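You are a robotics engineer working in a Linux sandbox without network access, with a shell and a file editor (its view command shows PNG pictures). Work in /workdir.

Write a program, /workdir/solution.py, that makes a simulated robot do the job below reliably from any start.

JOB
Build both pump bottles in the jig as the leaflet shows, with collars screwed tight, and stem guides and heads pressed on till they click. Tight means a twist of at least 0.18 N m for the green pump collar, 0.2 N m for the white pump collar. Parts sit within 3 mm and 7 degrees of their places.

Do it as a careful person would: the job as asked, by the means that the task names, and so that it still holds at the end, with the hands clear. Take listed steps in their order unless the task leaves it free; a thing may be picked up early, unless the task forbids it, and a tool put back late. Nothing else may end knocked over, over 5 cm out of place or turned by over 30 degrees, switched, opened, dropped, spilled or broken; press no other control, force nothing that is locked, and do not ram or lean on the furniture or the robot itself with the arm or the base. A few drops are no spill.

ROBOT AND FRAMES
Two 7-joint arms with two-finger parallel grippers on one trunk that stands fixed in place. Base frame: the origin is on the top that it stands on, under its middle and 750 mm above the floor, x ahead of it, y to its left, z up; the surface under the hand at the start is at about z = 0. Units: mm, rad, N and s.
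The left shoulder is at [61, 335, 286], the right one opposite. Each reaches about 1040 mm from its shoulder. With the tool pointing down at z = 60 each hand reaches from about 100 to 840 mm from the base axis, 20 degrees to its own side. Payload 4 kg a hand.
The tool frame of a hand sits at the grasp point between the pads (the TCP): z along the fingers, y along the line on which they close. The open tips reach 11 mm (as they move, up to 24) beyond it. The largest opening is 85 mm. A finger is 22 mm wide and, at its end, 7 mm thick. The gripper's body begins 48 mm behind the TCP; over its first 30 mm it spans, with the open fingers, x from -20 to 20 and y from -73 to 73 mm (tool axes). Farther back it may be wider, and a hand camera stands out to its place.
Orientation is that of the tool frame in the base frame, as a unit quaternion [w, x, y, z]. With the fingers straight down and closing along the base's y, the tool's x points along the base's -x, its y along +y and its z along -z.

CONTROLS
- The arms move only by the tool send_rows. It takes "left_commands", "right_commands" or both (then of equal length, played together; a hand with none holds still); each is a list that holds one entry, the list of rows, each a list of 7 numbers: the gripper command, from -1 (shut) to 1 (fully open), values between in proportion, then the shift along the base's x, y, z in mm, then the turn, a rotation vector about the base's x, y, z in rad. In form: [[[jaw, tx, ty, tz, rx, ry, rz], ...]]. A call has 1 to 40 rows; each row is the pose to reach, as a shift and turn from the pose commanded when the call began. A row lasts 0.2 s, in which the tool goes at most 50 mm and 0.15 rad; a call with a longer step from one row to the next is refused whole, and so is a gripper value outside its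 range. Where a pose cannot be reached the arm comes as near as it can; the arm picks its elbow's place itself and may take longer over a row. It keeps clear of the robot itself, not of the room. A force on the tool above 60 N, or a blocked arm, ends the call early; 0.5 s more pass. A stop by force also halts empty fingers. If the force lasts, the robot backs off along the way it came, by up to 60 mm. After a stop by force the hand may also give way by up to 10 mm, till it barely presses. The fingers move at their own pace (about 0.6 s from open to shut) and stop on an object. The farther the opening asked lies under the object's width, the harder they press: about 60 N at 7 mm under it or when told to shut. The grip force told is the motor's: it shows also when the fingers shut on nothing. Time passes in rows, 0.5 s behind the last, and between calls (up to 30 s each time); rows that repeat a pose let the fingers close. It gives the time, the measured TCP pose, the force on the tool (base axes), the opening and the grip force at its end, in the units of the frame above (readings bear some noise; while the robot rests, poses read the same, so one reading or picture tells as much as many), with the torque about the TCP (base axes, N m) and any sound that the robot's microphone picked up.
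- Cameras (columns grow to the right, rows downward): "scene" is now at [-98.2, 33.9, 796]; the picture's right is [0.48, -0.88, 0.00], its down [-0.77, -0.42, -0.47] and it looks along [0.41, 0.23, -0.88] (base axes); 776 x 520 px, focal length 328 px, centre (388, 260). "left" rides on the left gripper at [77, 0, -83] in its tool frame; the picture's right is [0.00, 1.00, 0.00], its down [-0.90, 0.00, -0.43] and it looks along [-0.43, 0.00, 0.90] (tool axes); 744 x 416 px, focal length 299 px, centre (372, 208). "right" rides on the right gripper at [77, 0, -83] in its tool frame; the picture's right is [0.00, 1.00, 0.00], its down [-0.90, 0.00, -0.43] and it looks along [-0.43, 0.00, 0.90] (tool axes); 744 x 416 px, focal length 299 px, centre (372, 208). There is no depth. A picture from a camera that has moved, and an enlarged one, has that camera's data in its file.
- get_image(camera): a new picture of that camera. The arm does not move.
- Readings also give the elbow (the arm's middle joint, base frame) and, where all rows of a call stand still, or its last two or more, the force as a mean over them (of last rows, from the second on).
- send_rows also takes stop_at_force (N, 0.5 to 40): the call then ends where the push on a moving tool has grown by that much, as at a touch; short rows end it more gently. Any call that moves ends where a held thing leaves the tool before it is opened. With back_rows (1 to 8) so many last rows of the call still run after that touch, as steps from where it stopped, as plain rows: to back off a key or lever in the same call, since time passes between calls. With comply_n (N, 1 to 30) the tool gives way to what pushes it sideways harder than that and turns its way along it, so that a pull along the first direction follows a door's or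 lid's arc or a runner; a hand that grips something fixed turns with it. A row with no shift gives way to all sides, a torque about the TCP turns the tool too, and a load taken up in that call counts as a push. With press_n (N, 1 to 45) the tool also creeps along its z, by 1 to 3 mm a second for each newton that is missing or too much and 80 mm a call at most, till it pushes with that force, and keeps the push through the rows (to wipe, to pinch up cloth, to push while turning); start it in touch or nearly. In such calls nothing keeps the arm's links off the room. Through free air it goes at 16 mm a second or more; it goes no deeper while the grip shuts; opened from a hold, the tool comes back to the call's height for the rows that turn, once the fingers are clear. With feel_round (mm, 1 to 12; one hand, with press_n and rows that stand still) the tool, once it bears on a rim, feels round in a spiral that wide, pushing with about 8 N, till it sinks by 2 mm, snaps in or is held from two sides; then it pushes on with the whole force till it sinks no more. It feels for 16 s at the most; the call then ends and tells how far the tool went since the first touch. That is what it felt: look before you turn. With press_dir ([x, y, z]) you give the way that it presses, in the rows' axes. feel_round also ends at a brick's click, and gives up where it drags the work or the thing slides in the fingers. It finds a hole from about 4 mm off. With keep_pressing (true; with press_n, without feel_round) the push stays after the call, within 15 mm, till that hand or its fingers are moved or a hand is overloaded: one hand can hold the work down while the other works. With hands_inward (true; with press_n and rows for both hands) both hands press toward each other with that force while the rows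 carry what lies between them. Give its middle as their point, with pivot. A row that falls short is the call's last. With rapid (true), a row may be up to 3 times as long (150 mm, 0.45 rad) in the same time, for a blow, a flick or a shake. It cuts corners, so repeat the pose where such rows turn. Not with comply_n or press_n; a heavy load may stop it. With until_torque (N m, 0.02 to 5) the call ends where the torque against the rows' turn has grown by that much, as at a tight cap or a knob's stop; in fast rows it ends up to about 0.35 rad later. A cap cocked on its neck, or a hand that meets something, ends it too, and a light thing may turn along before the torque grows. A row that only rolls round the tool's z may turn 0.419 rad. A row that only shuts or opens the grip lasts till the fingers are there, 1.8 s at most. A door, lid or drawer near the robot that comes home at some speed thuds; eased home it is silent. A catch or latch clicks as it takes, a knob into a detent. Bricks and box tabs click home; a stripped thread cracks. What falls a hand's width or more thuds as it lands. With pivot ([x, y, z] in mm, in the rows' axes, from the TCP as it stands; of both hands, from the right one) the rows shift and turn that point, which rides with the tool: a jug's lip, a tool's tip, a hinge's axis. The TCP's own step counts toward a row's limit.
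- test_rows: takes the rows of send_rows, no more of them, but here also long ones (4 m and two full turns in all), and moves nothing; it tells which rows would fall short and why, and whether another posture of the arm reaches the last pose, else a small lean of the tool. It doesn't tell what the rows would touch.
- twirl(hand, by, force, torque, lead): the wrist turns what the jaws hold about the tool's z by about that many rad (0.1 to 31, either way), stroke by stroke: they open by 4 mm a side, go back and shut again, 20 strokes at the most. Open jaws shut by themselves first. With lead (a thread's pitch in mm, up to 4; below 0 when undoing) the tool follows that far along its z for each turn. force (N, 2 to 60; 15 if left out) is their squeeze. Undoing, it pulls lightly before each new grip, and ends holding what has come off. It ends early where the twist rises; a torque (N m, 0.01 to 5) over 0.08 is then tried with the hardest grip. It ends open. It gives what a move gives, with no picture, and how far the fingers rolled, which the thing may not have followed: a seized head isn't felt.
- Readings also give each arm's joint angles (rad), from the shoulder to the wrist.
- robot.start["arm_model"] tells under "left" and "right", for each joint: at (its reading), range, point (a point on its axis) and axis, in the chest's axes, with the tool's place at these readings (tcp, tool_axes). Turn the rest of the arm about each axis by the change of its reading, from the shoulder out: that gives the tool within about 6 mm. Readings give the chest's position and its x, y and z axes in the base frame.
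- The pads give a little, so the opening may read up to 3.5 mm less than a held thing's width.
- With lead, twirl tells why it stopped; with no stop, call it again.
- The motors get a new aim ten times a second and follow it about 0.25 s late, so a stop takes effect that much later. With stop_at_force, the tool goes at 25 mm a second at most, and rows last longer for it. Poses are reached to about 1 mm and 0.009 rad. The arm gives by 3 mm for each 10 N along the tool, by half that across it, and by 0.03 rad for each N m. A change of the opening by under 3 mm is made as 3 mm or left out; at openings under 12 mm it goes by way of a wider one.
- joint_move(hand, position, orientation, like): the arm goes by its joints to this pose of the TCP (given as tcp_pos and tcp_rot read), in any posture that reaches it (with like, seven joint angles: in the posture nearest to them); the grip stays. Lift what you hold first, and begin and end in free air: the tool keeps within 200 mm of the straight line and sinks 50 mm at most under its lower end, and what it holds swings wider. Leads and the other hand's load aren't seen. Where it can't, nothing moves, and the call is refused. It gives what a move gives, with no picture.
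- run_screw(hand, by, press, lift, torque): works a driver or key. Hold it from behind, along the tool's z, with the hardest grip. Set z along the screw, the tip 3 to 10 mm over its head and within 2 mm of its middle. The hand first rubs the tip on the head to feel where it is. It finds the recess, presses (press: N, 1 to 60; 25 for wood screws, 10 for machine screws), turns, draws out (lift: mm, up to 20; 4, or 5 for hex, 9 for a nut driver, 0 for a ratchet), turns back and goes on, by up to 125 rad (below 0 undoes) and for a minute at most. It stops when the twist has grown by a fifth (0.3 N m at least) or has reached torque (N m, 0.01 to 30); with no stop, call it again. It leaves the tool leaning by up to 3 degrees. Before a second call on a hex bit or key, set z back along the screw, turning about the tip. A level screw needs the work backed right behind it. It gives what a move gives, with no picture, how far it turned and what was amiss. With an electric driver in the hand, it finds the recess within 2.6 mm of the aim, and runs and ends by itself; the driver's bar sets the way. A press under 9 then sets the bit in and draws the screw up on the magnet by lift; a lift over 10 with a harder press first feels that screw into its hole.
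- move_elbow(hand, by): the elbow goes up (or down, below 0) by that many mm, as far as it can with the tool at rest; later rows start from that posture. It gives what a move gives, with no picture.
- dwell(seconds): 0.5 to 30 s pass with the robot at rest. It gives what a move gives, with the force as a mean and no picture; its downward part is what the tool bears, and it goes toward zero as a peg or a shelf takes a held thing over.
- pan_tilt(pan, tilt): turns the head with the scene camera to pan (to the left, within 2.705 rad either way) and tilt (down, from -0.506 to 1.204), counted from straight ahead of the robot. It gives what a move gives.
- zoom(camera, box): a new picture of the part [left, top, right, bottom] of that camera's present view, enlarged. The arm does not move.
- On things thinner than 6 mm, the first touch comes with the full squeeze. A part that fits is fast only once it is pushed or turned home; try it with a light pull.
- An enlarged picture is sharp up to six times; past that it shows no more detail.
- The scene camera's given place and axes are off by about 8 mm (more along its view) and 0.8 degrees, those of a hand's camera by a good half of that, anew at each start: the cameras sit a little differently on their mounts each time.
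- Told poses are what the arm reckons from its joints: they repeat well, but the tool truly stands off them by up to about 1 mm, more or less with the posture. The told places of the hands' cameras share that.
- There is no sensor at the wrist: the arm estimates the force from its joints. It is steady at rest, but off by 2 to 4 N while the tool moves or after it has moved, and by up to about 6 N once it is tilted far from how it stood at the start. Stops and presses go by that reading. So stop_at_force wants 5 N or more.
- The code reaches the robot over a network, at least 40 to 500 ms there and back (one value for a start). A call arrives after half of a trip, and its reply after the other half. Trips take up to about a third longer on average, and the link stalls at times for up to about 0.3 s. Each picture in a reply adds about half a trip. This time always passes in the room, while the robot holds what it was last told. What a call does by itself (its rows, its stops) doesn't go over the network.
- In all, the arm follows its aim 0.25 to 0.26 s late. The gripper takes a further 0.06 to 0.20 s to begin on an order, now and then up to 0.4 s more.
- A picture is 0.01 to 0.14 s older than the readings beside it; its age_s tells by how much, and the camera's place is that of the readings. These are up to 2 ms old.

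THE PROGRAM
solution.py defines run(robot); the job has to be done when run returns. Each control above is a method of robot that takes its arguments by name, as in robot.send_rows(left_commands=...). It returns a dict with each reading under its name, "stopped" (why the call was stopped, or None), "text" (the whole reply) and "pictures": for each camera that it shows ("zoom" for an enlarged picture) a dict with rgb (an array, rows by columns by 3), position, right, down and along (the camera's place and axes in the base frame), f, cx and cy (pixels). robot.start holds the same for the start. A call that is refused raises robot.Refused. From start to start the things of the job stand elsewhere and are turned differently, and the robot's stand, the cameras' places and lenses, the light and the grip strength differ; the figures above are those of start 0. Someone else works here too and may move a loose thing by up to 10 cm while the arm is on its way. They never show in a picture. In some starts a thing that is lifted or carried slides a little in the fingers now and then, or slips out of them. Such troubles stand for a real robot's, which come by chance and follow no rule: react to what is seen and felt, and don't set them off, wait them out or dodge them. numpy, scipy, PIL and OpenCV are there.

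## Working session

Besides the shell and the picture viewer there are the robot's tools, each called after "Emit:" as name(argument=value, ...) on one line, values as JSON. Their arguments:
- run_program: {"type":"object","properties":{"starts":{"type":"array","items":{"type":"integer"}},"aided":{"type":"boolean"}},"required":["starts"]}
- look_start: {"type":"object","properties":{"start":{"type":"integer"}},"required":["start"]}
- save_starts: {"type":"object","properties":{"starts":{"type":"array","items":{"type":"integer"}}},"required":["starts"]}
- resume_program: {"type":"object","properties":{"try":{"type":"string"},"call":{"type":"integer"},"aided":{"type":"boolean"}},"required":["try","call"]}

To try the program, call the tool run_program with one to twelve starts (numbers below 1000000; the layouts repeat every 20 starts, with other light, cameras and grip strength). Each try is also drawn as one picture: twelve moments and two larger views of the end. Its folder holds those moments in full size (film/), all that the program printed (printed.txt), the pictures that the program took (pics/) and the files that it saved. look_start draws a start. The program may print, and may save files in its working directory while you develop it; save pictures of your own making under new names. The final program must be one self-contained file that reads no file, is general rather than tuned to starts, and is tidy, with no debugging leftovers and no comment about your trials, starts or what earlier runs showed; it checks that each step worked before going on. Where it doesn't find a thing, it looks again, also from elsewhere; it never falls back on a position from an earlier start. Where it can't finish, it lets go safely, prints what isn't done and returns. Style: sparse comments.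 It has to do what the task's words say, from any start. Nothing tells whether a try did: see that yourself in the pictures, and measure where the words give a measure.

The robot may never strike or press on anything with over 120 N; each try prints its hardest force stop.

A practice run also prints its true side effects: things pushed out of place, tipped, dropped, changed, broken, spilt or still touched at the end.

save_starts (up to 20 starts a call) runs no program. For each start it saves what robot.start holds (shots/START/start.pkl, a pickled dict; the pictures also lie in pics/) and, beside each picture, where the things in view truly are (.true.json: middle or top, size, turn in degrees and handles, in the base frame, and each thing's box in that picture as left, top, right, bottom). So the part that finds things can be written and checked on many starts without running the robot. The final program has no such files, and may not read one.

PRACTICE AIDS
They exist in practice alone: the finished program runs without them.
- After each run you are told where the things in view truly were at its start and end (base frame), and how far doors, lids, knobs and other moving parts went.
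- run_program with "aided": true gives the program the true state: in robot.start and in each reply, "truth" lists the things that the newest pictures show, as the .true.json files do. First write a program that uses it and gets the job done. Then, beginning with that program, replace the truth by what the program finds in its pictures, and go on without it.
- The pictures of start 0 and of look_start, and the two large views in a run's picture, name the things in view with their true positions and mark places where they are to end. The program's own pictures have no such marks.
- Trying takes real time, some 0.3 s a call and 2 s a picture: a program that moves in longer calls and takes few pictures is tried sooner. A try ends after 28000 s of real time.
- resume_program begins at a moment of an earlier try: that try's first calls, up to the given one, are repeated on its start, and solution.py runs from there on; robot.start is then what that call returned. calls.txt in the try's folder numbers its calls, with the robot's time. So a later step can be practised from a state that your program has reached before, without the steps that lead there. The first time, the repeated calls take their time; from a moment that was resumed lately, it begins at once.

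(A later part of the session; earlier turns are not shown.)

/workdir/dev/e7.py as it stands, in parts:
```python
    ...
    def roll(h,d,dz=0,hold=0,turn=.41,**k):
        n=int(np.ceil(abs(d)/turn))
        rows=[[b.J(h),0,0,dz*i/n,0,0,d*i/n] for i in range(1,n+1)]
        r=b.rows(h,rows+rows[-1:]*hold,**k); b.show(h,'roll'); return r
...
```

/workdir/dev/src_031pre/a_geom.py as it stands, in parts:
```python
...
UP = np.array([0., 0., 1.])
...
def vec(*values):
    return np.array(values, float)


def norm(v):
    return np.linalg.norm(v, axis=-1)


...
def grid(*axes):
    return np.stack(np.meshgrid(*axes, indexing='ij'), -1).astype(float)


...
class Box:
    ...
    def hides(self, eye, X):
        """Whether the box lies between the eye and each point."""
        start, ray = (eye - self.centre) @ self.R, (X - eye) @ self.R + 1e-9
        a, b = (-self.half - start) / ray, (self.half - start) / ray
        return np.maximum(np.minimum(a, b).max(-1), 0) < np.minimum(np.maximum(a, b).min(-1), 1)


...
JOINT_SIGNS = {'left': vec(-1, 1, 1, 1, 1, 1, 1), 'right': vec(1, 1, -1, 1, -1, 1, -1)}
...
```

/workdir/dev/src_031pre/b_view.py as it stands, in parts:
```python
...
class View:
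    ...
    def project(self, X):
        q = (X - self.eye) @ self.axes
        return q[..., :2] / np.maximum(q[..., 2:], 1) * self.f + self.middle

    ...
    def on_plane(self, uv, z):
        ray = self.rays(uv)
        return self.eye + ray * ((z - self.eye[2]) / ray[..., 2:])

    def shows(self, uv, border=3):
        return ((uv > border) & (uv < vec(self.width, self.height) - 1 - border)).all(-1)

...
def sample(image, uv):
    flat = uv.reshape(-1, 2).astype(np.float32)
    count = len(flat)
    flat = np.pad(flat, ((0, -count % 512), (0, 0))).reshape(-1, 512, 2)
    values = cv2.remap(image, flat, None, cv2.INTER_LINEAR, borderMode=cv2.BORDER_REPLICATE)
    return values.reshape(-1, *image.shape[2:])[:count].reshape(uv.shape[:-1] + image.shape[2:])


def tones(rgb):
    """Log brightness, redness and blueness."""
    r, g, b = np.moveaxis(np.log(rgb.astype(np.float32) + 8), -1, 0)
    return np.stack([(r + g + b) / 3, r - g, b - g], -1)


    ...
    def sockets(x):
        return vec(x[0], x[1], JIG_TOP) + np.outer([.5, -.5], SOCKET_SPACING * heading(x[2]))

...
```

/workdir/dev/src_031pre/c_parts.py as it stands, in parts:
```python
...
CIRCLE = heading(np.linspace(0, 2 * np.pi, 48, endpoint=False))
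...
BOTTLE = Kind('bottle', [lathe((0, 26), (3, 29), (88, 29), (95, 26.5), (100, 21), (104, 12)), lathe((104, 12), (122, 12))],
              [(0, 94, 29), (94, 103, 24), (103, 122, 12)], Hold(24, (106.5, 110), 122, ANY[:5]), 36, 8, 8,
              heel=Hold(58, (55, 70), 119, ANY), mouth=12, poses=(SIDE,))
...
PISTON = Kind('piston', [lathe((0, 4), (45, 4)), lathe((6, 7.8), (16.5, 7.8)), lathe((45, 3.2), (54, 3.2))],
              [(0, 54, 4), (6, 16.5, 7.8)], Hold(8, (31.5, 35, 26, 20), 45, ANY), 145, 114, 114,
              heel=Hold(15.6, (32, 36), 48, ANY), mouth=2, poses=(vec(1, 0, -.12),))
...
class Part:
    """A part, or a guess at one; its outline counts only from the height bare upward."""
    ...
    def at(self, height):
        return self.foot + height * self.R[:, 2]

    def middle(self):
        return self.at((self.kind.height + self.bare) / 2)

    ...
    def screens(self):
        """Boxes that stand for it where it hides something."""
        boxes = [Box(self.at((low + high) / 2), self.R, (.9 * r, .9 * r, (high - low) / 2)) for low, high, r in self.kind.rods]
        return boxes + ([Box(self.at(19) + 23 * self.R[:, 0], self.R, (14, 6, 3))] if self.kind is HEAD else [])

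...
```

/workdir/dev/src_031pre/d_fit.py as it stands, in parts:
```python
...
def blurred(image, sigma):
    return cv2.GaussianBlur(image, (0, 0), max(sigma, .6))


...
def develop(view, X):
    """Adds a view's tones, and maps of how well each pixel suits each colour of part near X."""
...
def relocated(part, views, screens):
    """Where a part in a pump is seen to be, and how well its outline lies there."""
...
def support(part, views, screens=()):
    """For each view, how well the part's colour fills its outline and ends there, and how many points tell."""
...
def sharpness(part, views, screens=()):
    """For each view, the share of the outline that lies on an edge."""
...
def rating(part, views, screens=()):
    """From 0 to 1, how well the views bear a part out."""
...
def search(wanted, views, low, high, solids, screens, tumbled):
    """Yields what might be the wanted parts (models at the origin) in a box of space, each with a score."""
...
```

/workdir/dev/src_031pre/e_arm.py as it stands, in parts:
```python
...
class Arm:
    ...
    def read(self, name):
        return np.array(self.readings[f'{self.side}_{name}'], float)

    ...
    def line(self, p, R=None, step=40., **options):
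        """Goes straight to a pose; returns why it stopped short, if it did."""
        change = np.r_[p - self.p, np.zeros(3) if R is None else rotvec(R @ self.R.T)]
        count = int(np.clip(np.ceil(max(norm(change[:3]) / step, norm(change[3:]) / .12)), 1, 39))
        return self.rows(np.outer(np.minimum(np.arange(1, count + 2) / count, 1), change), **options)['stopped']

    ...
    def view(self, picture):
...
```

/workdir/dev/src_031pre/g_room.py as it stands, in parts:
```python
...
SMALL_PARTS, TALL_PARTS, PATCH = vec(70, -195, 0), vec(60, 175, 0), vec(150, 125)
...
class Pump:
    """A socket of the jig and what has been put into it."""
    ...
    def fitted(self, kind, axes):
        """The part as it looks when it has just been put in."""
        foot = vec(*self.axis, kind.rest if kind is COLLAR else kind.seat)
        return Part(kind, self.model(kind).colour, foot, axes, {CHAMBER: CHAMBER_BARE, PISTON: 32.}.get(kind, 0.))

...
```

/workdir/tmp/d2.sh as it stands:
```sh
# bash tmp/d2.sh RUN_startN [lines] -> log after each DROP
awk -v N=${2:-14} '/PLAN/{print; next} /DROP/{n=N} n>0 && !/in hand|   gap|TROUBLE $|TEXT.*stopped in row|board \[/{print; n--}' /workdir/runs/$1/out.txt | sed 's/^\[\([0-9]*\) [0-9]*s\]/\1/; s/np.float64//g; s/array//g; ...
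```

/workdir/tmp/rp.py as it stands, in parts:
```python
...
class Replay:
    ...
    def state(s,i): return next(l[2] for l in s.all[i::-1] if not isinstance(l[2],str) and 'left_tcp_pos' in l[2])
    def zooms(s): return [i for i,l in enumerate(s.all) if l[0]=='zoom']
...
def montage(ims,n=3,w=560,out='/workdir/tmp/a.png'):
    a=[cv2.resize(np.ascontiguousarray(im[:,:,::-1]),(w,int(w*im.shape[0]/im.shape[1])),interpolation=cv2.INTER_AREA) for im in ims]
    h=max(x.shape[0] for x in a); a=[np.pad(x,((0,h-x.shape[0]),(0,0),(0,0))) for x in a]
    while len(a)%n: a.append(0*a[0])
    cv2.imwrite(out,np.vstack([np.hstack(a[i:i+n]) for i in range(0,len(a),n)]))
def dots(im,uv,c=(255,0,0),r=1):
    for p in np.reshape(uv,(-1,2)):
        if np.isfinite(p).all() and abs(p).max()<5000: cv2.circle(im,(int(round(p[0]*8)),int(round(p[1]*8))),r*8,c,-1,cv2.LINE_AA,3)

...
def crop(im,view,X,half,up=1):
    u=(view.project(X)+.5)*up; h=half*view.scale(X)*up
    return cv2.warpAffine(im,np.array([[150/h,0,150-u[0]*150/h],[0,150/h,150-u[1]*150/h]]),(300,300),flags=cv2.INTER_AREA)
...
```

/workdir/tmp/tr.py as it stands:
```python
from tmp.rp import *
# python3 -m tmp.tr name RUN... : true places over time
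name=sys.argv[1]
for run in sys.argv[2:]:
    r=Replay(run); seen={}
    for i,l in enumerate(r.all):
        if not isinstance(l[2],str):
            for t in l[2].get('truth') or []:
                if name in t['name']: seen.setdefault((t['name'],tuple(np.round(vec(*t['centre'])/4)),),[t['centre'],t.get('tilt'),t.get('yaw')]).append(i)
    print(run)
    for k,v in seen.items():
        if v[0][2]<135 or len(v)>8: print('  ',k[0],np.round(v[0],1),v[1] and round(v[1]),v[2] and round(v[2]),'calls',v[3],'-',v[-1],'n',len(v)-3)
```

```bash
cd /workdir && ls runs/031_start259/film | tail -5; python3 - <<'E'
from tmp.rp import *
r=Replay('031_start259')
for i in range(770,790):
    n,k,x=r.all[i]
    if isinstance(x,str): print(i,n,'REFUSED'); continue
    s=r.state(i); R=Rotation.from_quat(np.roll(s['right_tcp_rot'],-1)).as_matrix()
    print(i,n,s['right_tcp_pos'],R[:,2],R[:,1],s['right_finger_gap'],s['right_ft_force'],(x.get('stopped') or '')[:60])
E
python3 - <<'E'
import glob,re,collections
d=collections.defaultdict(list)
for f in sorted(glob.glob('/workdir/runs/0*/out.txt')):
    if int(f[14:17])<28: continue
    L=open(f).read().split('\n')
    for i,l in enumerate(L):
        m=re.search(r'check (?:\w+ )?(\w+) \[.*\] ([\d.]+)',l)
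        if m: d[m[1],'felt' in ''.join(L[i-2:i]) or 'wobb' in L[i-1]].append(float(m[2]))
        m=re.search(r'sight \[.*?\] ([\d.]+)',l)
        if m: d['sight',True].append(float(m[1]))
for k in sorted(d): print(k,len(d[k]),sorted(d[k])[:14],max(d[k]))
E
```

```text
07_1387s.png
08_1715s.png
09_2120s.png
10_2617s.png
11_3079s.png
770 zoom [435.0, -329.9, 763.9] [ 0.95  0.   -0.3 ] [-0.3   0.09 -0.95] 23.9 [-1.4, -0.8, 1.9] 
771 joint_move [435.0, -329.9, 764.0] [ 0.95  0.   -0.3 ] [-0.3   0.09 -0.95] 23.9 [-1.4, -0.9, 1.9] 
772 zoom [435.0, -329.9, 764.0] [ 0.95  0.   -0.3 ] [-0.3   0.09 -0.95] 23.9 [-1.4, -0.9, 1.9] 
773 joint_move [435.0, -329.9, 764.0] [ 0.95  0.   -0.3 ] [-0.3   0.09 -0.95] 23.9 [-1.7, -0.9, 1.9] 
774 send_rows [435.0, -329.9, 764.0] [ 0.95  0.   -0.3 ] [-0.3   0.09 -0.95] 23.9 [-1.7, -0.9, 1.9] 
775 joint_move [295.9, 272.2, 224.1] [ 0.24  0.07 -0.97] [-0.26  0.97  0.  ] 23.9 [-0.1, -1.3, 0.9] 
776 zoom [295.9, 272.2, 224.1] [ 0.24  0.07 -0.97] [-0.26  0.97  0.  ] 23.9 [-0.1, -1.3, 0.9] 
777 send_rows [228.8, 273.3, 203.2] [ 0.27  0.18 -0.95] [-0.26  0.96  0.11] 24.4 [-1.9, -1.2, 6.2] stopped in row 6 (right hand): the force on the tool passed 
778 dwell [230.0, 268.9, 187.4] [ 0.26  0.16 -0.95] [-0.26  0.96  0.1 ] 27.2 [-2.0, -1.1, 2.3] 
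779 dwell [230.0, 268.7, 187.1] [ 0.26  0.16 -0.95] [-0.26  0.96  0.1 ] 27.2 [-2.0, -1.0, 2.4] 
780 send_rows [230.2, 269.0, 226.0] [ 0.26  0.16 -0.95] [-0.26  0.96  0.1 ] 24.4 [-0.8, -0.4, 0.3] 
781 send_rows [230.2, 268.9, 225.7] [ 0.26  0.16 -0.95] [-0.26  0.96  0.1 ] 24.4 [-0.8, -0.4, 0.3] 
782 joint_move [295.8, 272.3, 224.4] [ 0.24  0.06 -0.97] [-0.26  0.97  0.  ] 24.4 [-1.2, -1.2, 1.2] 
783 zoom [295.8, 272.3, 224.4] [ 0.24  0.06 -0.97] [-0.26  0.97  0.  ] 24.4 [-1.2, -1.2, 1.2] 
784 send_rows [219.1, 251.5, 125.4] [ 0.24  0.07 -0.97] [-0.26  0.97  0.  ] 36.0 [-1.9, -1.4, 1.6] 
785 zoom [219.1, 251.5, 125.4] [ 0.24  0.07 -0.97] [-0.26  0.97  0.  ] 36.0 [-1.9, -1.4, 1.6] 
786 dwell [219.1, 251.5, 125.9] [ 0.24  0.06 -0.97] [-0.26  0.97  0.  ] 36.4 [-2.0, -1.6, 1.4] 
787 dwell [219.1, 251.5, 125.9] [ 0.24  0.06 -0.97] [-0.26  0.97  0.  ] 36.4 [-2.0, -1.6, 1.3] 
788 send_rows [219.2, 251.5, 125.9] [ 0.24  0.06 -0.97] [-0.26  0.97  0.  ] 50.8 [-2.0, -1.7, 1.4] 
789 send_rows [218.5, 251.1, 221.0] [ 0.24  0.06 -0.97] [-0.26  0.97  0.  ] 50.4 [-1.5, -0.9, 2.0] 
('bottle', False) 4 [0.31, 0.33, 0.43, 0.88] 0.88
('bottle', True) 71 [0.81, 0.82, 0.82, 0.83, 0.83, 0.83, 0.83, 0.83, 0.83, 0.84, 0.84, 0.84, 0.84, 0.85] 0.93
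('chamber', False) 4 [0.55, 0.57, 0.59, 0.63] 0.63
('chamber', True) 68 [0.71, 0.84, 0.85, 0.85, 0.85, 0.85, 0.85, 0.85, 0.86, 0.86, 0.86, 0.87, 0.87, 0.87] 0.92
('collar', False) 4 [0.8, 0.8, 0.8, 0.8] 0.8
('collar', True) 54 [0.81, 0.81, 0.82, 0.82, 0.82, 0.82, 0.82, 0.82, 0.82, 0.83, 0.83, 0.83, 0.84, 0.85] 0.97
('piston', False) 2 [0.51, 0.61] 0.61
('piston', True) 53 [0.7, 0.7, 0.7, 0.7, 0.71, 0.72, 0.76, 0.79, 0.79, 0.8, 0.81, 0.81, 0.82, 0.82] 0.94
('sight', True) 545 [0.0, 0.11, 0.12, 0.13, 0.16, 0.16, 0.31, 0.37, 0.37, 0.37, 0.37, 0.53, 0.55, 0.56] 1.0
```

```bash
cd /workdir && cat tmp/v1.py; python3 - <<'E'
from tmp.rp import *
r=Replay('031_start245'); print(r.zooms())
for i in range(86,175):
    n,k,x=r.all[i]
    if n=='joint_move' and (i<108 or i>158): print(i,k['hand'],np.round(k['position']),np.round(vec(*k['like'])*JOINT_SIGNS[k['hand']],2),x if isinstance(x,str) else '')
Z=[z for z in r.zooms() if z>97][:8]
montage([r.view(z).rgb for z in Z],2,700)
E
```

```text
from tmp.rp import *
ims=[]
for a in sys.argv[1:]:
    run,i=a.split(':'); r=Replay(run); i=max(z for z in r.zooms() if z<=int(i)); v=r.view(i); im=v.rgb.copy()
    cv2.putText(im,'%s %d'%(run[-3:],i),(5,22),0,.7,(255,0,0),2); ims.append(im)
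montage(ims,2 if len(ims)<5 else 3,640 if len(ims)<5 else 500)
[3, 5, 8, 10, 12, 14, 16, 18, 21, 23, 25, 27, 29, 31, 33, 35, 50, 52, 59, 61, 70, 72, 75, 77, 89, 91, 93, 96, 98, 100, 102, 104, 107, 109, 111, 113, 115, 117, 119, 121, 123, 125, 127, 129, 131, 133, 135, 137, 139, 141, 143, 145, 148, 150, 152, 154, 157, 159, 161, 164]
88 right [294.  10. 208.] [ 0.52  0.43 -0.    1.88  0.71  1.09 -1.42] 
90 right [300.  91. 233.] [ 0.86  0.67  0.    1.22  0.3   1.54 -0.72] 
92 right [185. 123. 242.] [ 1.47  0.55 -0.    1.37 -0.27  1.4  -0.05] 
94 right [245.  22. 297.] [ 1.51  0.03 -0.    2.06 -0.73  0.9   0.51] 
95 right [161.  10. 207.] [ 1.66  0.03  0.    2.46 -1.19  0.48  1.08] 
97 right [333.   3. 327.] [ 0.67  0.32 -0.    1.45  0.31  1.45  2.16] 
99 right [302.  70. 340.] [ 0.96  0.43 -0.    1.21  0.1   1.58 -0.6 ] 
101 right [202. 122. 327.] [ 1.44  0.51 -0.    1.17 -0.27  1.63 -0.15] 
103 right [198.   9. 327.] [ 1.35 -0.06 -0.    1.91 -0.24  1.02 -0.15] 
105 right [ 435. -330.  764.] [ 0.   -0.42  0.    1.35  0.    0.95 -0.16] 
106 left [356. 269. 323.] [-0.31  0.2  -0.    1.63  0.11  1.6   1.22] 
160 left [161. 155. 325.] [-0.94  0.   -0.    1.86 -0.07  1.62 -2.47] 
162 left [ 82. 168. 245.] [-0.99 -0.16 -0.74  2.23  0.14  1.23 -1.92] 
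163 left [-51. 177. 291.] [-1.59  0.37 -1.28  1.93  0.35  1.74 -1.38] Traceback (most recent call last):
  File "<stdin>", line 4, in <module>
IndexError: list index out of range
```

```bash
cd /workdir && python3 - <<'E'
from tmp.rp import *
r=Replay('031_start245')
ims=[]
for z in (107,109,111,113,123,125,127,129,139,141,143,145):
    v=r.view(z); im=v.rgb.copy(); dots(im,v.project(vec(154,475,29)),(255,0,0),4); cv2.putText(im,str(z),(5,22),0,.7,(255,0,0),2); ims.append(im)
montage(ims,3,520)
E
```

```text
(no output)
```

View /workdir/tmp/a.png

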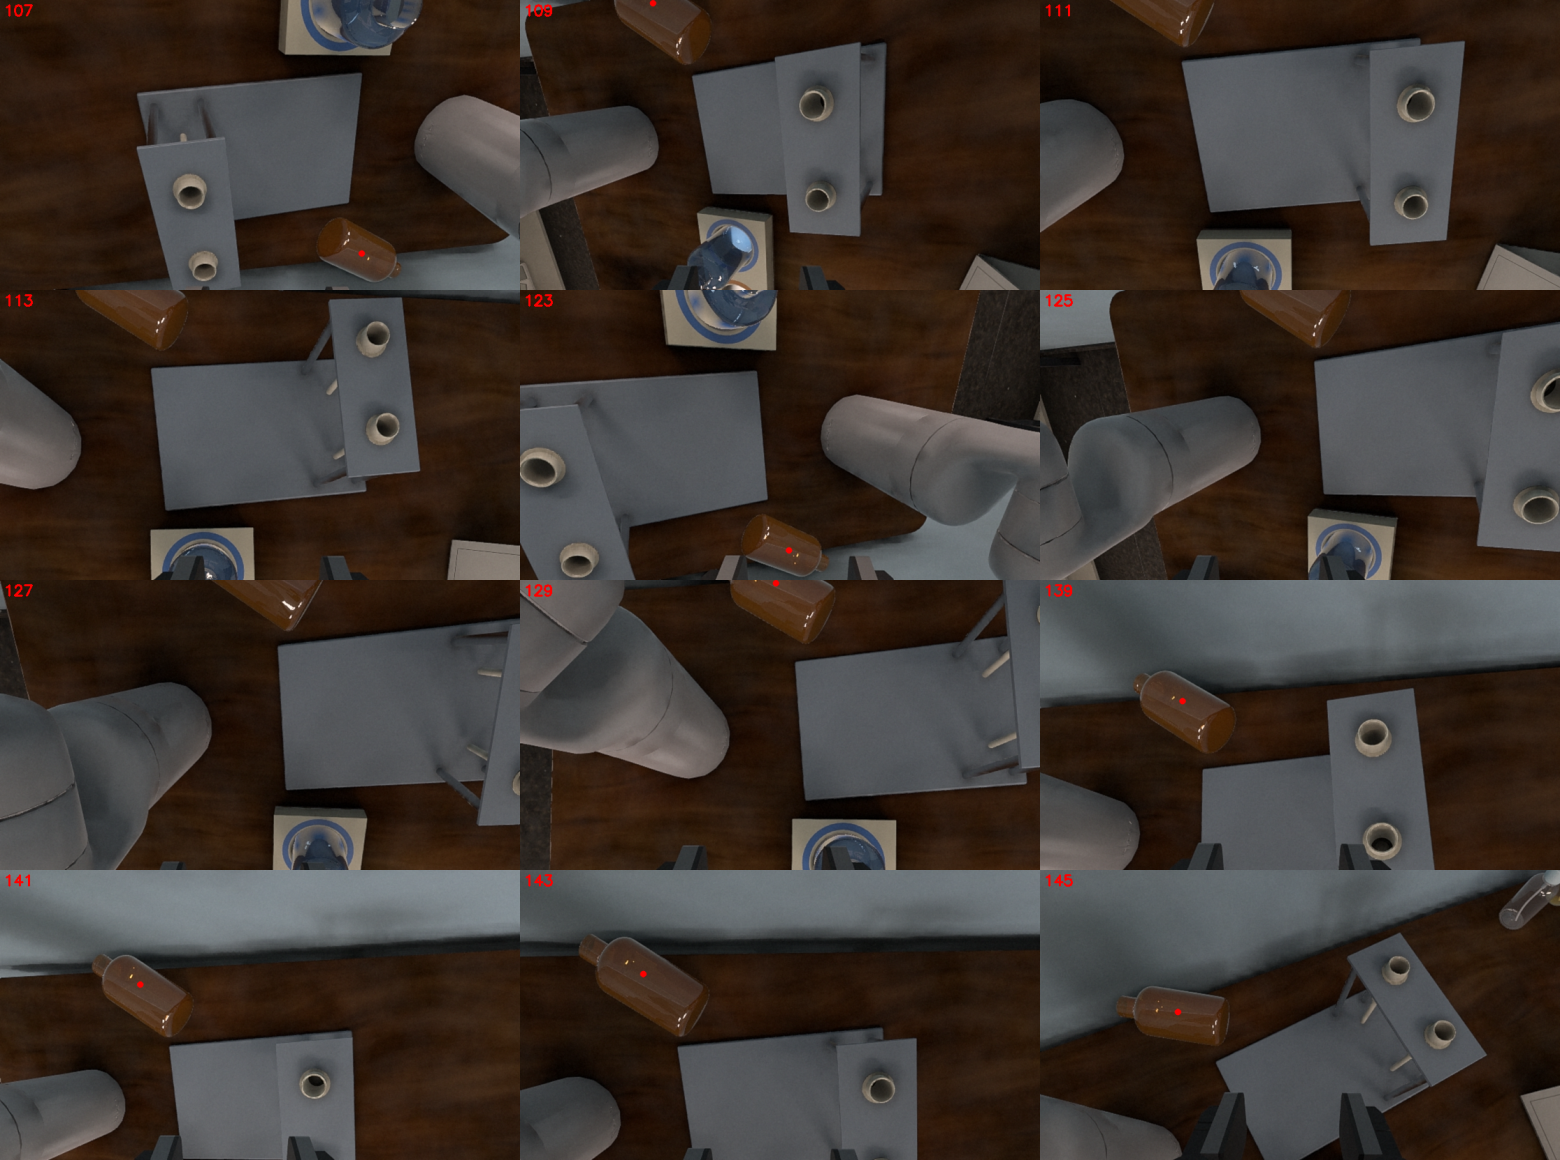

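```bash
cd /workdir
cat > tmp/b7.py <<'E'
from tmp.rp import *
# true strays and false candidates in survey views
def balls(r,i):
    T=next(l[2]['truth'] for l in r.all[i::-1] if not isinstance(l[2],str) and l[2].get('truth'))
    return [vec(*t['centre']) for t in T if 'ball' in t['name']]
def surveys(run):
    r=Replay(run); txt=open(r.dir+'/out.txt').read()
    for m in re.finditer(r'\[(\d+) \d+s\] strays (.*)',txt):
        i=int(m[1]); Z=[z for z in r.zooms() if z<i][-4:]
        C=[vec(*map(float,c.split(',')))+4.4*UP for c in re.findall(r'array\(\[(.*?)\]\)',m[2])]
        yield r,i,Z,C
if __name__=='__main__':
  true,false=[],[]
  for run in ('031_start240','031_start244','031_start255','031_start257','031_start259','031_start251'):
    n=0; nf=0
    for r,i,Z,C in surveys(run):
        V=[r.view(z) for z in Z]
        B=[b for z in Z for b in balls(r,z) if b[2]<40 and abs(b[2]-17)>1]
        if B and n<1 and sum(v.shows(v.project(B[0]),10) for v in V)>2:
            n+=1; true+=[cv2.resize(crop(v.rgb,v,B[0]-.5*UP,14),(150,150)) for v in V]
        for c in C[:2]:
            if (not B or norm(c-B[0])>8) and nf<2: nf+=1; false+=[cv2.resize(crop(v.rgb,v,c,14),(150,150)) for v in V]
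  while len(true)%12: true.append(0*true[0])
  montage(true+false,12,130)
E
python3 -m tmp.b7
```

```text
(no output)
```

View /workdir/tmp/a.png

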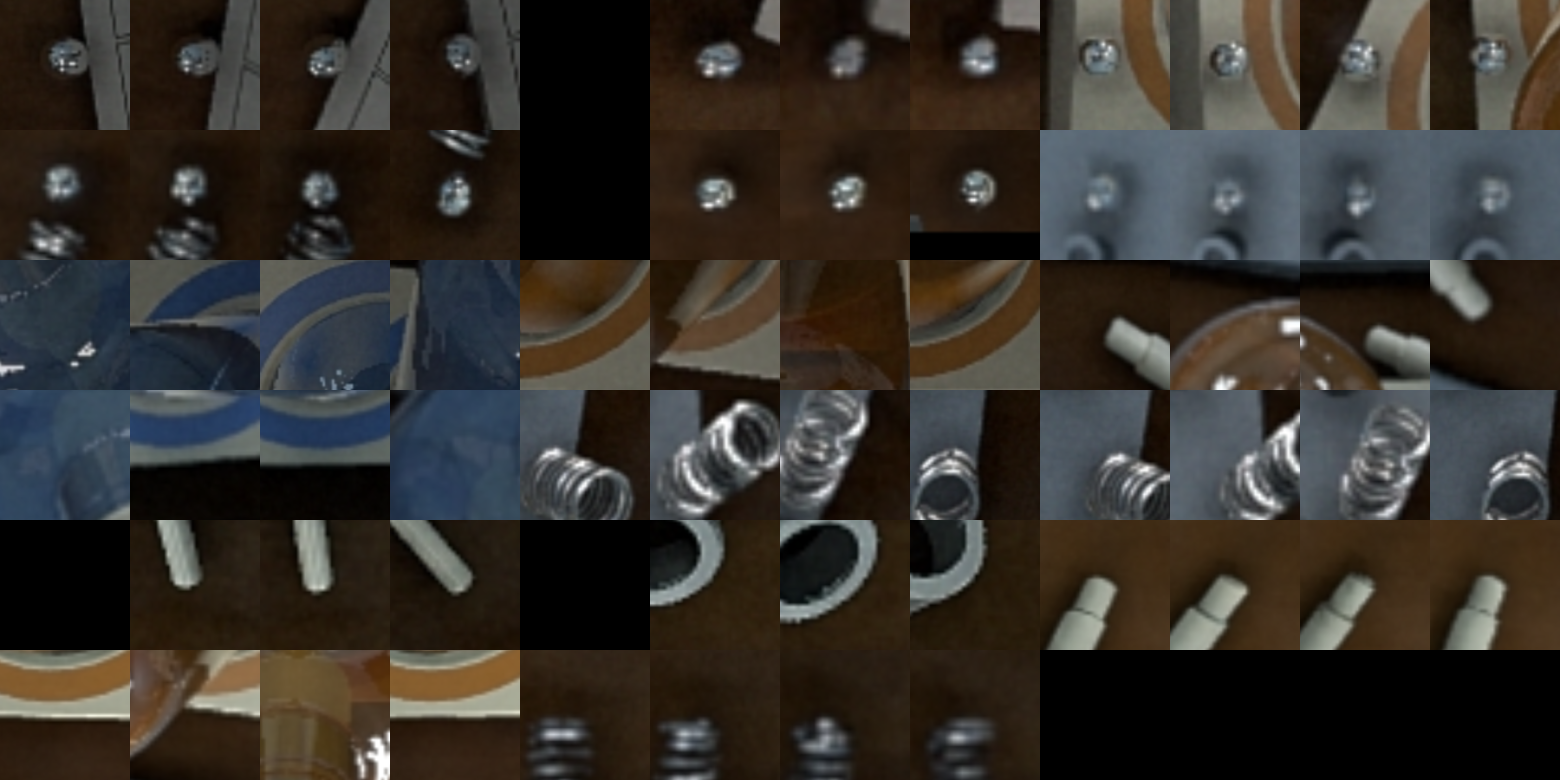

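```bash
cd /workdir && cat > tmp/b8.py <<'E'
from tmp.b7 import *
def specks(view, X):
    """A map of the bright spots that are too short to be a line."""
    scale = view.scale(X); half = int(7 * scale)
    light = tones(blurred(view.rgb.astype(np.float32), .15 * scale))[..., 0].astype(np.float32)
    lines = [cv2.line(np.zeros((2 * half + 1,) * 2, np.uint8), *(np.round(half + side * half * way[:2]).astype(int).tolist() for side in (-1, 1)), 1) for way in CIRCLE[:24:2]]
    return light - np.max([cv2.morphologyEx(light, cv2.MORPH_OPEN, line) for line in lines], 0)
def kernel(scale):
    r = norm(grid(*[np.arange(-int(10 * scale), int(10 * scale) + 1) / scale] * 2))
    disc, ring = r < 3.2, (r > 6) & (r < 10)
    return (disc / disc.sum()).astype(np.float32), (ring / ring.sum()).astype(np.float32)
if __name__=='__main__':
  data=[]
  for run in ('031_start240','031_start244','031_start249','031_start255','031_start257','031_start259','031_start251'):
    for r,i,Z,C in surveys(run):
        V=[r.view(z) for z in Z]
        c=np.mean([v.on_plane(vec(v.width/2,v.height/2),15) for v in V],0)
        T={(t['name'],tuple(t['centre'])):t for z in Z for t in r.all[z][2].get('truth') or r.state(z).get('truth') or []}
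        B=[b for z in Z for b in balls(r,z) if b[2]<40]
        X=vec(*c[:2],4.4)+grid(*[np.arange(-h,h,1.5) for h in PATCH+60],[0]).reshape(-1,3)
        jig=r.sockets.mean(0); X[(abs(X-jig)[:,:2]<vec(50,90)).all(1),2]+=32
        bd=np.array([vec(*map(float,x.split())) for x in re.findall(r'board \[(.*?)\] 2[34]',open(r.dir+'/out.txt').read())])[0]
        X[(abs(X[:,:2]-bd)<vec(122,62)).all(1),2]+=6
        X=X[(norm(X[:,None,:2]-r.sockets[:,:2])>32).all(1)]
        scr=[b for s in r.sockets for b in Part(BOTTLE,'blue',vec(*s[:2],8)).screens()]+[Box(jig*vec(1,1,.5),np.eye(3),(50,90,16))]
        D,Rg,S=[],[],[]
        for v in V:
            m=specks(v,c); kd,kr=kernel(v.scale(c)); uv=v.project(X)
            D.append(sample(cv2.filter2D(m,-1,kd),uv)); Rg.append(sample(cv2.filter2D(m,-1,kr),uv))
            S.append(v.shows(uv,12)&~np.any([s.hides(v.eye,X) for s in (*v.screens,*scr)],0))
        data.append((run[-3:],i,X.astype(np.float32),np.array(D),np.array(Rg),np.array(S),B))
  pickle.dump(data,open('tmp/b8.pkl','wb'))
E
cat > tmp/b9.py <<'E'
from tmp.rp import *
data=pickle.load(open('tmp/b8.pkl','rb'))
for w in map(float,sys.argv[1:]):
  print('w',w); F=[]
  for run,i,X,D,Rg,S,B in data:
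    v=np.sort(np.where(S,D-w*Rg,9),0); sc=np.where(v[1]<9,np.minimum((v[0]+v[1])/2,2*v[0]+.02),0); n=S.sum(0)
    far=np.ones(len(X),bool); t=[]
    for b in {tuple(b) for b in B}:
        near=norm(X[:,:2]-b[:2])<12; far&=~near
        if abs(b[2]-17)>1 and near.any(): k=np.flatnonzero(near)[sc[near].argmax()]; t.append('%.2f(%d,%.0f)'%(sc[k],n[k],norm(X[k,:2]-b[:2])))
    k=np.flatnonzero(far)[sc[far].argmax()]
    F.append('%s:%d %s f%.2f(%d)%s'%(run,i,' '.join(t),sc[k],n[k],X[k,:2].round().astype(int) if sc[k]>.1 else ''))
  print(' | '.join(F))
E
export OMP_NUM_THREADS=2; time python3 -m tmp.b8; python3 -m tmp.b9 2 4
```

```text
w 2.0
240:153 -0.01(4,12) f0.20(2)[220 108] | 240:193 0.22(2,2) f0.09(4) | 240:213  f0.15(2)[ 340 -188] | 240:223  f0.12(2)[ 311 -182] | 240:239 0.19(4,2) f0.15(2)[306 -43] | 240:251 0.20(4,1) f0.12(2)[223  25] | 240:263 0.15(4,1) f0.09(4) | 244:337  f0.24(2)[232 152] | 244:357  f0.16(2)[330 -16] | 244:373  f0.16(4)[292  24] | 244:391  f0.20(2)[322 -21] | 249:162  f0.10(2)[367 122] | 249:209  f0.12(2)[437 206] | 249:229  f0.12(4)[355 -21] | 249:245  f0.09(2) | 249:258  f0.07(4) | 249:287  f0.08(4) | 255:173 0.13(4,1) f0.12(2)[329  27] | 255:214 0.18(2,1) f0.19(2)[306 -32] | 255:232  f0.17(2)[ 402 -210] | 255:252  f0.13(4)[291  84] | 255:262  f0.16(2)[315 147] | 255:278  f0.15(2)[304 146] | 255:288  f0.17(2)[317 146] | 257:543  f0.17(2)[273 347] | 257:575  f0.08(2) | 257:615 1.14(4,2) f0.35(4)[273 -59] | 259:187  f0.21(2)[243 130] | 259:218 0.98(2,1) f0.16(2)[331 360] | 251:199 0.19(4,2) f0.58(4)[405 152]
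w 4.0
240:153 -0.04(4,12) f0.22(2)[304 103] | 240:193 0.25(2,2) f0.08(4) | 240:213  f0.30(2)[ 340 -188] | 240:223  f0.25(2)[ 311 -182] | 240:239 0.22(4,1) f0.19(4)[306 144] | 240:251 0.24(4,1) f0.19(4)[218 116] | 240:263 0.20(4,1) f0.18(4)[219 116] | 244:337  f0.49(2)[232 152] | 244:357  f0.31(2)[246 158] | 244:373  f0.17(4)[292  26] | 244:391  f0.35(4)[247 131] | 249:162  f0.12(4)[437 217] | 249:209  f0.20(4)[373   2] | 249:229  f0.24(4)[355 -21] | 249:245  f0.15(2)[434 206] | 249:258  f0.07(4) | 249:287  f0.11(4)[345 -21] | 255:173 0.14(4,1) f0.16(2)[329  26] | 255:214 0.19(2,1) f0.16(2)[306 -32] | 255:232  f0.35(2)[ 402 -209] | 255:252  f0.15(4)[291  84] | 255:262  f0.32(2)[318 148] | 255:278  f0.29(2)[309 148] | 255:288  f0.34(2)[318 146] | 257:543  f0.34(2)[273 347] | 257:575  f0.10(2) | 257:615 1.07(4,2) f0.19(2)[441 205] | 259:187  f0.42(2)[243 130] | 259:218 0.98(2,1) f0.26(2)[295 368] | 251:199 0.20(4,2) f0.47(4)[405 152]
real	0m21.831s
user	0m21.027s
sys	0m0.914s
```

```bash
cd /workdir && python3 - <<'E'
s=open('tmp/b8.py').read()
s=s.replace("cv2.MORPH_OPEN, line) for","cv2.MORPH_OPEN, line | line[::-1, ::-1]) for").replace("return light - np.max(","return np.minimum(.5, light - np.max(").replace("for line in lines], 0)","for line in lines], 0))")
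s=s.replace("data.append((run[-3:],i,","data.append((run[-3:],(i,Z),")
open('tmp/b8.py','w').write(s)
s=open('tmp/b9.py').read()
s=s.replace("for run,i,X","for run,(i,Z),X").replace("print('w',w); F=[]","print('w',w); F=[]; ims=[]").replace("    F.append(","    if sc[k]>.06: r=Replay('031_start'+run); ims+=[(sc[k],[cv2.resize(crop(r.view(z).rgb,r.view(z),X[k],14),(150,150)) for z in Z])]\n    F.append(")
s+="montage([im for _,l in sorted(ims,key=lambda x:-x[0])[:12] for im in l],12,130)\n"
open('tmp/b9.py','w').write(s)
E
export OMP_NUM_THREADS=2; time python3 -m tmp.b8; python3 -m tmp.b9 1.5 3
```

```text
w 1.5
240:153 -0.01(4,12) f0.20(2)[124 106] | 240:193 0.19(2,2) f0.09(4) | 240:213  f0.12(4)[276  40] | 240:223  f0.09(4) | 240:239 0.16(4,2) f0.15(2)[306 -40] | 240:251 0.17(4,2) f0.07(4) | 240:263 0.11(4,2) f0.10(2)[226  45] | 244:337  f0.08(3) | 244:357  f0.11(2)[294  25] | 244:373  f0.15(4)[292  26] | 244:391  f0.16(2)[322 -21] | 249:162  f0.11(2)[355 124] | 249:209  f0.06(4) | 249:229  f0.10(4) | 249:245  f0.06(4) | 249:258  f0.06(4) | 249:287  f0.07(4) | 255:173 0.13(4,1) f0.10(2) | 255:214 0.17(2,1) f0.17(2)[304 -32] | 255:232  f0.15(2)[294  85] | 255:252  f0.12(4)[291  84] | 255:262  f0.11(4)[293  85] | 255:278  f0.08(4) | 255:288  f0.12(4)[293  85] | 257:543  f0.05(2) | 257:575  f0.06(2) | 257:615 0.41(4,2) f0.21(4)[272 -58] | 259:187  f0.08(2) | 259:218 0.46(2,1) f0.11(3)[282  65] | 251:199 0.17(4,2) f0.34(4)[405 152]
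w 3.0
240:153 -0.05(4,12) f0.15(2)[124 105] | 240:193 0.19(2,2) f0.06(4) | 240:213  f0.09(2) | 240:223  f0.09(4) | 240:239 0.15(4,2) f0.11(2)[306 -40] | 240:251 0.17(4,2) f0.07(4) | 240:263 0.11(4,2) f0.07(2) | 244:337  f0.06(3) | 244:357  f0.11(2)[294  25] | 244:373  f0.15(4)[292  26] | 244:391  f0.12(2)[293  24] | 249:162  f0.08(2) | 249:209  f0.06(4) | 249:229  f0.06(4) | 249:245  f0.05(4) | 249:258  f0.05(4) | 249:287  f0.07(4) | 255:173 0.13(4,1) f0.09(2) | 255:214 0.17(2,1) f0.12(2)[306 -32] | 255:232  f0.15(2)[294  85] | 255:252  f0.12(4)[291  84] | 255:262  f0.11(4)[293  85] | 255:278  f0.08(4) | 255:288  f0.12(4)[293  85] | 257:543  f0.03(2) | 257:575  f0.05(2) | 257:615 0.34(4,2) f0.09(4) | 259:187  f0.07(2) | 259:218 0.45(2,1) f0.06(2) | 251:199 0.16(4,2) f0.25(4)[405 152]
real	0m21.050s
user	0m20.586s
sys	0m0.615s
```

View /workdir/tmp/a.png

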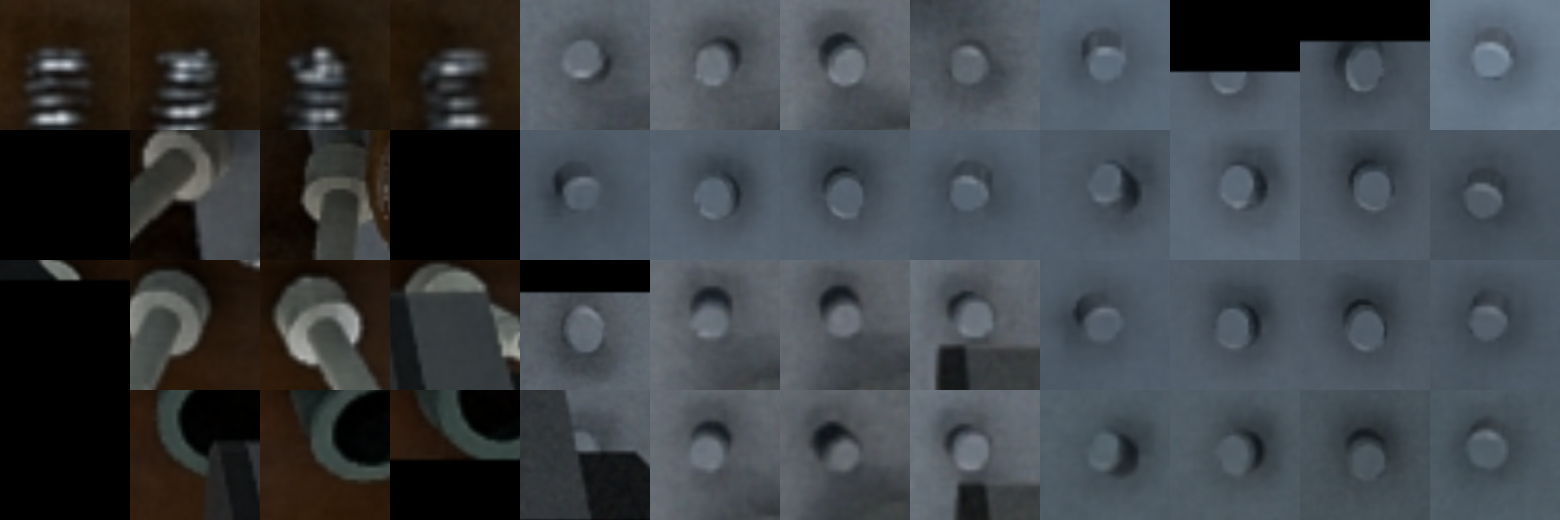

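```bash
cd /workdir && sed -n '/^\[149 /,/^\[170 /p' runs/031_start257/out.txt | cut -c1-170 | sed 's/  */ /g'; python3 - <<'E'
from tmp.rp import *
def pose(s,h): return vec(*s[h+'_tcp_pos']),Rotation.from_quat(np.roll(s[h+'_tcp_rot'],-1)).as_matrix()
r=Replay('031_start257')
for i in range(150,170):
    n,k,x=r.all[i]
    if isinstance(x,str): continue
    s=r.state(i); T=[t for t in (x.get('truth') or []) if 'chamber' in t['name'] and abs(t['centre'][1]-297)>3]
    for t in T:
        o=[]
        for h in ('left','right'):
            p,R=pose(s,h); o.append(R.T@(vec(*t['centre'])-p) if norm(vec(*t['centre'])-p)<150 else None); o.append(round(s[h+'_finger_gap']))
        print(i,n,t['centre'],round(t['tilt']),round(t['yaw']),*o)
E
python3 -m tmp.v1 031_start257:155 031_start257:165 031_start252:251 031_start252:253
```

```text
[149 400s] take chamber left cost 8.9 slant 1.82 32.6 [418.24 361. 13.27] [ 0.75 -1.66 -0. -0. -0. -0.01] 0.72
[152 407s] gap 19.7 41.5 [24.57 -0.18 16.4 ]
[154 411s] hand over chamber left 0.5 [349.97 33.01 347.41] [-0.25 -0.73 -0.63] [-0. 0.83 -0.56] [ 0. 0. 141.66]
[156 417s] in hand True [ 0. -1. 0.15] 0.84 [-0. -0.27 -0.35 -0. 0.14 -0. ]
[161 439s] gap 20.1 41.5 [ 0.94 -2.51 79.7 ]
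[161 439s] forces [-1.8 -1.9 -2.5] [ 1.7 -1.5 2.8] 19.7
[166 452s] in hand False [-1. -0.5 -0.12] 0.52 [-0.01 -0.11 -0.06 -0. 0. 0. ]
[166 452s] sight [-0.4 0.8 0. ] 0.87 [277.53 204.84] [80]
[169 459s] felt [0. 0.] [-0.02 0.01] 59.1 [ 1.1 -2.2 1.1]
[170 462s] wobbled [ 0.26 -0.44 54.36] [ 1.2 -1. 4.7]
150 send_rows [358.0, 384.0, 15.0] 87 -99 [23.42  0.41 17.56] 33 None 85
151 send_rows [358.0, 384.0, 15.0] 87 -98 [23.33  0.45 17.58] 20 None 85
152 send_rows [359.0, 384.0, 40.0] 87 -99 [23.93  0.35 17.54] 20 None 85
153 send_rows [359.0, 384.0, 170.0] 87 -98 [24.01  0.04 17.38] 20 None 85
154 joint_move [344.0, 36.0, 319.0] 55 66 [23.47 -0.53 17.46] 20 None 85
155 zoom [344.0, 36.0, 319.0] 55 66 [23.47 -0.53 17.46] 20 None 85
156 send_rows [344.0, 36.0, 319.0] 55 66 [23.57 -0.42 17.32] 20 None 33
157 joint_move [344.0, 36.0, 319.0] 55 66 [23.51 -0.41 17.39] 20 None 33
158 send_rows [344.0, 36.0, 319.0] 55 66 [23.53 -0.46 17.35] 20 [ -0.91  -0.34 109.07] 33
159 send_rows [344.0, 36.0, 319.0] 55 66 [23.6  -0.48 17.28] 20 [-0.39 -0.09 77.22] 33
160 send_rows [342.0, 35.0, 318.0] 55 65 [23.51 -0.21 17.79] 20 [-0.49 -5.31 77.69] 20
161 send_rows [339.0, 36.0, 317.0] 55 65 [25.83 -4.45 20.16] 32 [-0.47 -5.83 77.78] 20
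162 send_rows [339.0, 36.0, 317.0] 55 65 [ 25.15  -4.28 119.96] 32 [-0.39 -5.73 77.79] 20
163 joint_move [339.0, 36.0, 317.0] 55 65 None 32 [-0.39 -5.73 77.79] 20
164 joint_move [307.0, 168.0, 226.0] 8 105 None 32 [-0.65 -4.75 77.31] 20
165 zoom [307.0, 168.0, 226.0] 8 105 None 32 [-0.65 -4.75 77.31] 20
166 send_rows [276.0, 200.0, 216.0] 8 105 None 32 [-1.07 -3.79 78.01] 20
167 send_rows [287.0, 190.0, 140.0] 24 99 None 32 [-16.15  -3.43  72.37] 20
168 send_rows [289.0, 189.0, 130.0] 25 98 None 32 [-17.92  -3.02  71.75] 20
169 send_rows [292.0, 186.0, 127.0] 30 94 None 32 [-21.68  -2.87  70.1 ] 20
```

View /workdir/tmp/a.png

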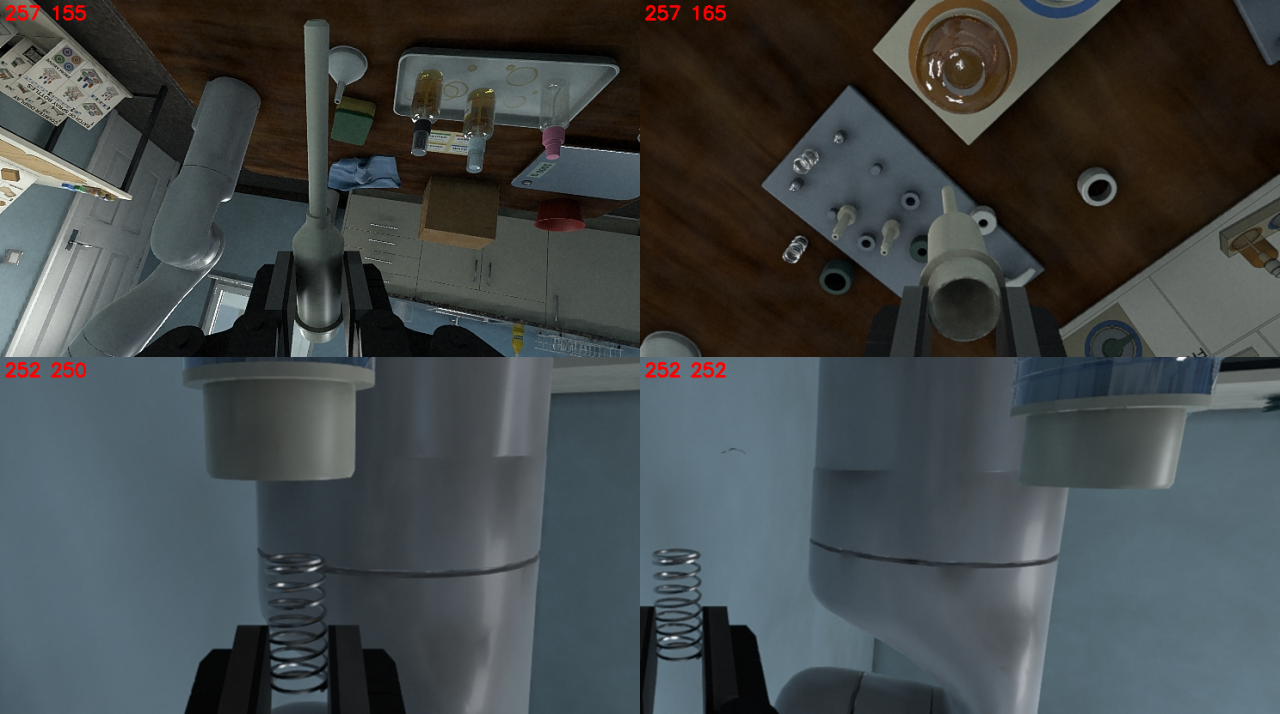

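```bash
cd /workdir && cat > tmp/c1.py <<'E'
from tmp.rp import *
import collections
out=collections.defaultdict(list)
for d in sorted(glob.glob('runs/03[01]_*')):
    r=Replay(d); L=open(d+'/out.txt').read().split('\n'); axis=None
    for i,l in enumerate(L):
        m=re.search(r'sight .*\] [\d.]+ \[(.*?)\]',l)
        if m: axis=vec(*map(float,m[1].split()))
        m=re.match(r'\[(\d+).*check (?:(\w+) )?(\w+) \[.*\] ([\d.]+)',l)
        if not m: continue
        kind=KINDS[m[3]]; near=any('felt' in x or 'wobb' in x for x in L[i-3:i]); k=int(m[1])
        if near and len(out[kind.name,near])>=22 and float(m[4])>.8: continue
        Z=[z for z in r.zooms() if z<k][-2 if near else -4:]; V=[r.view(z) for z in Z]
        if not near:
            c=np.mean([v.on_plane(vec(v.width/2,v.height/2),130) for v in V],0); axis=r.sockets[norm(r.sockets[:,:2]-c[:2]).argmin(),:2]
        pump=Pump('blue','green',vec(*axis,32)) if axis[1]>r.sockets[:,1].mean() else Pump('brown','white',vec(*axis,32))
        part=pump.fitted(kind,np.eye(3)); V=[develop(v,part.middle()) for v in V]
        seen,score=relocated(part,V,())
        X=seen.at(kind.height)+np.linspace(kind.mouth+.5,kind.width/2-(1 if kind is PISTON else .4),2)[:,None,None]*CIRCLE
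        out[kind.name,near].append((score,rating(seen,V),support(seen,V)[0].mean(),sharpness(seen,V).mean(),np.mean([sample(v.maps[seen.colour],v.project(X)).mean() for v in V])))
for k in sorted(out):
    a=np.array(out[k]); print(k,len(a)); print(a if len(a)<6 else np.percentile(a,[0,10,50],0))
E
export OMP_NUM_THREADS=2; time python3 -m tmp.c1
```

```text
('bottle', False) 4
[[0.4  0.13 0.03 0.33 0.01]
 [0.77 0.73 0.42 0.73 0.82]
 [0.39 0.31 0.03 0.31 0.17]
 [0.47 0.15 0.03 0.38 0.11]]
('bottle', True) 22
[[0.76 0.46 0.09 0.77 0.53]
 [0.83 0.81 0.21 0.81 0.66]
 [0.85 0.87 0.32 0.87 0.87]]
('chamber', False) 4
[[0.58 0.34 0.22 0.54 0.22]
 [0.6  0.28 0.17 0.55 0.2 ]
 [0.54 0.37 0.26 0.53 0.25]
 [0.63 0.32 0.21 0.59 0.21]]
('chamber', True) 23
[[0.72 0.44 0.27 0.71 0.27]
 [0.86 0.78 0.76 0.81 0.97]
 [0.88 0.84 0.83 0.85 0.99]]
('collar', False) 4
[[0.8  0.93 0.94 0.92 0.82]
 [0.8  0.93 0.94 0.93 0.81]
 [0.8  0.93 0.94 0.92 0.8 ]
 [0.8  0.93 0.94 0.92 0.82]]
('collar', True) 22
[[0.81 0.82 0.79 0.8  0.79]
 [0.82 0.83 0.8  0.85 0.82]
 [0.88 0.93 0.93 0.92 0.91]]
('piston', False) 2
[[0.52 0.3  0.26 0.46 0.46]
 [0.6  0.23 0.11 0.57 0.1 ]]
('piston', True) 23
[[0.7  0.09 0.06 0.55 0.69]
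 [0.73 0.16 0.29 0.63 0.75]
 [0.85 0.45 0.51 0.77 0.93]]
real	0m30.735s
user	0m29.018s
sys	0m2.214s
```

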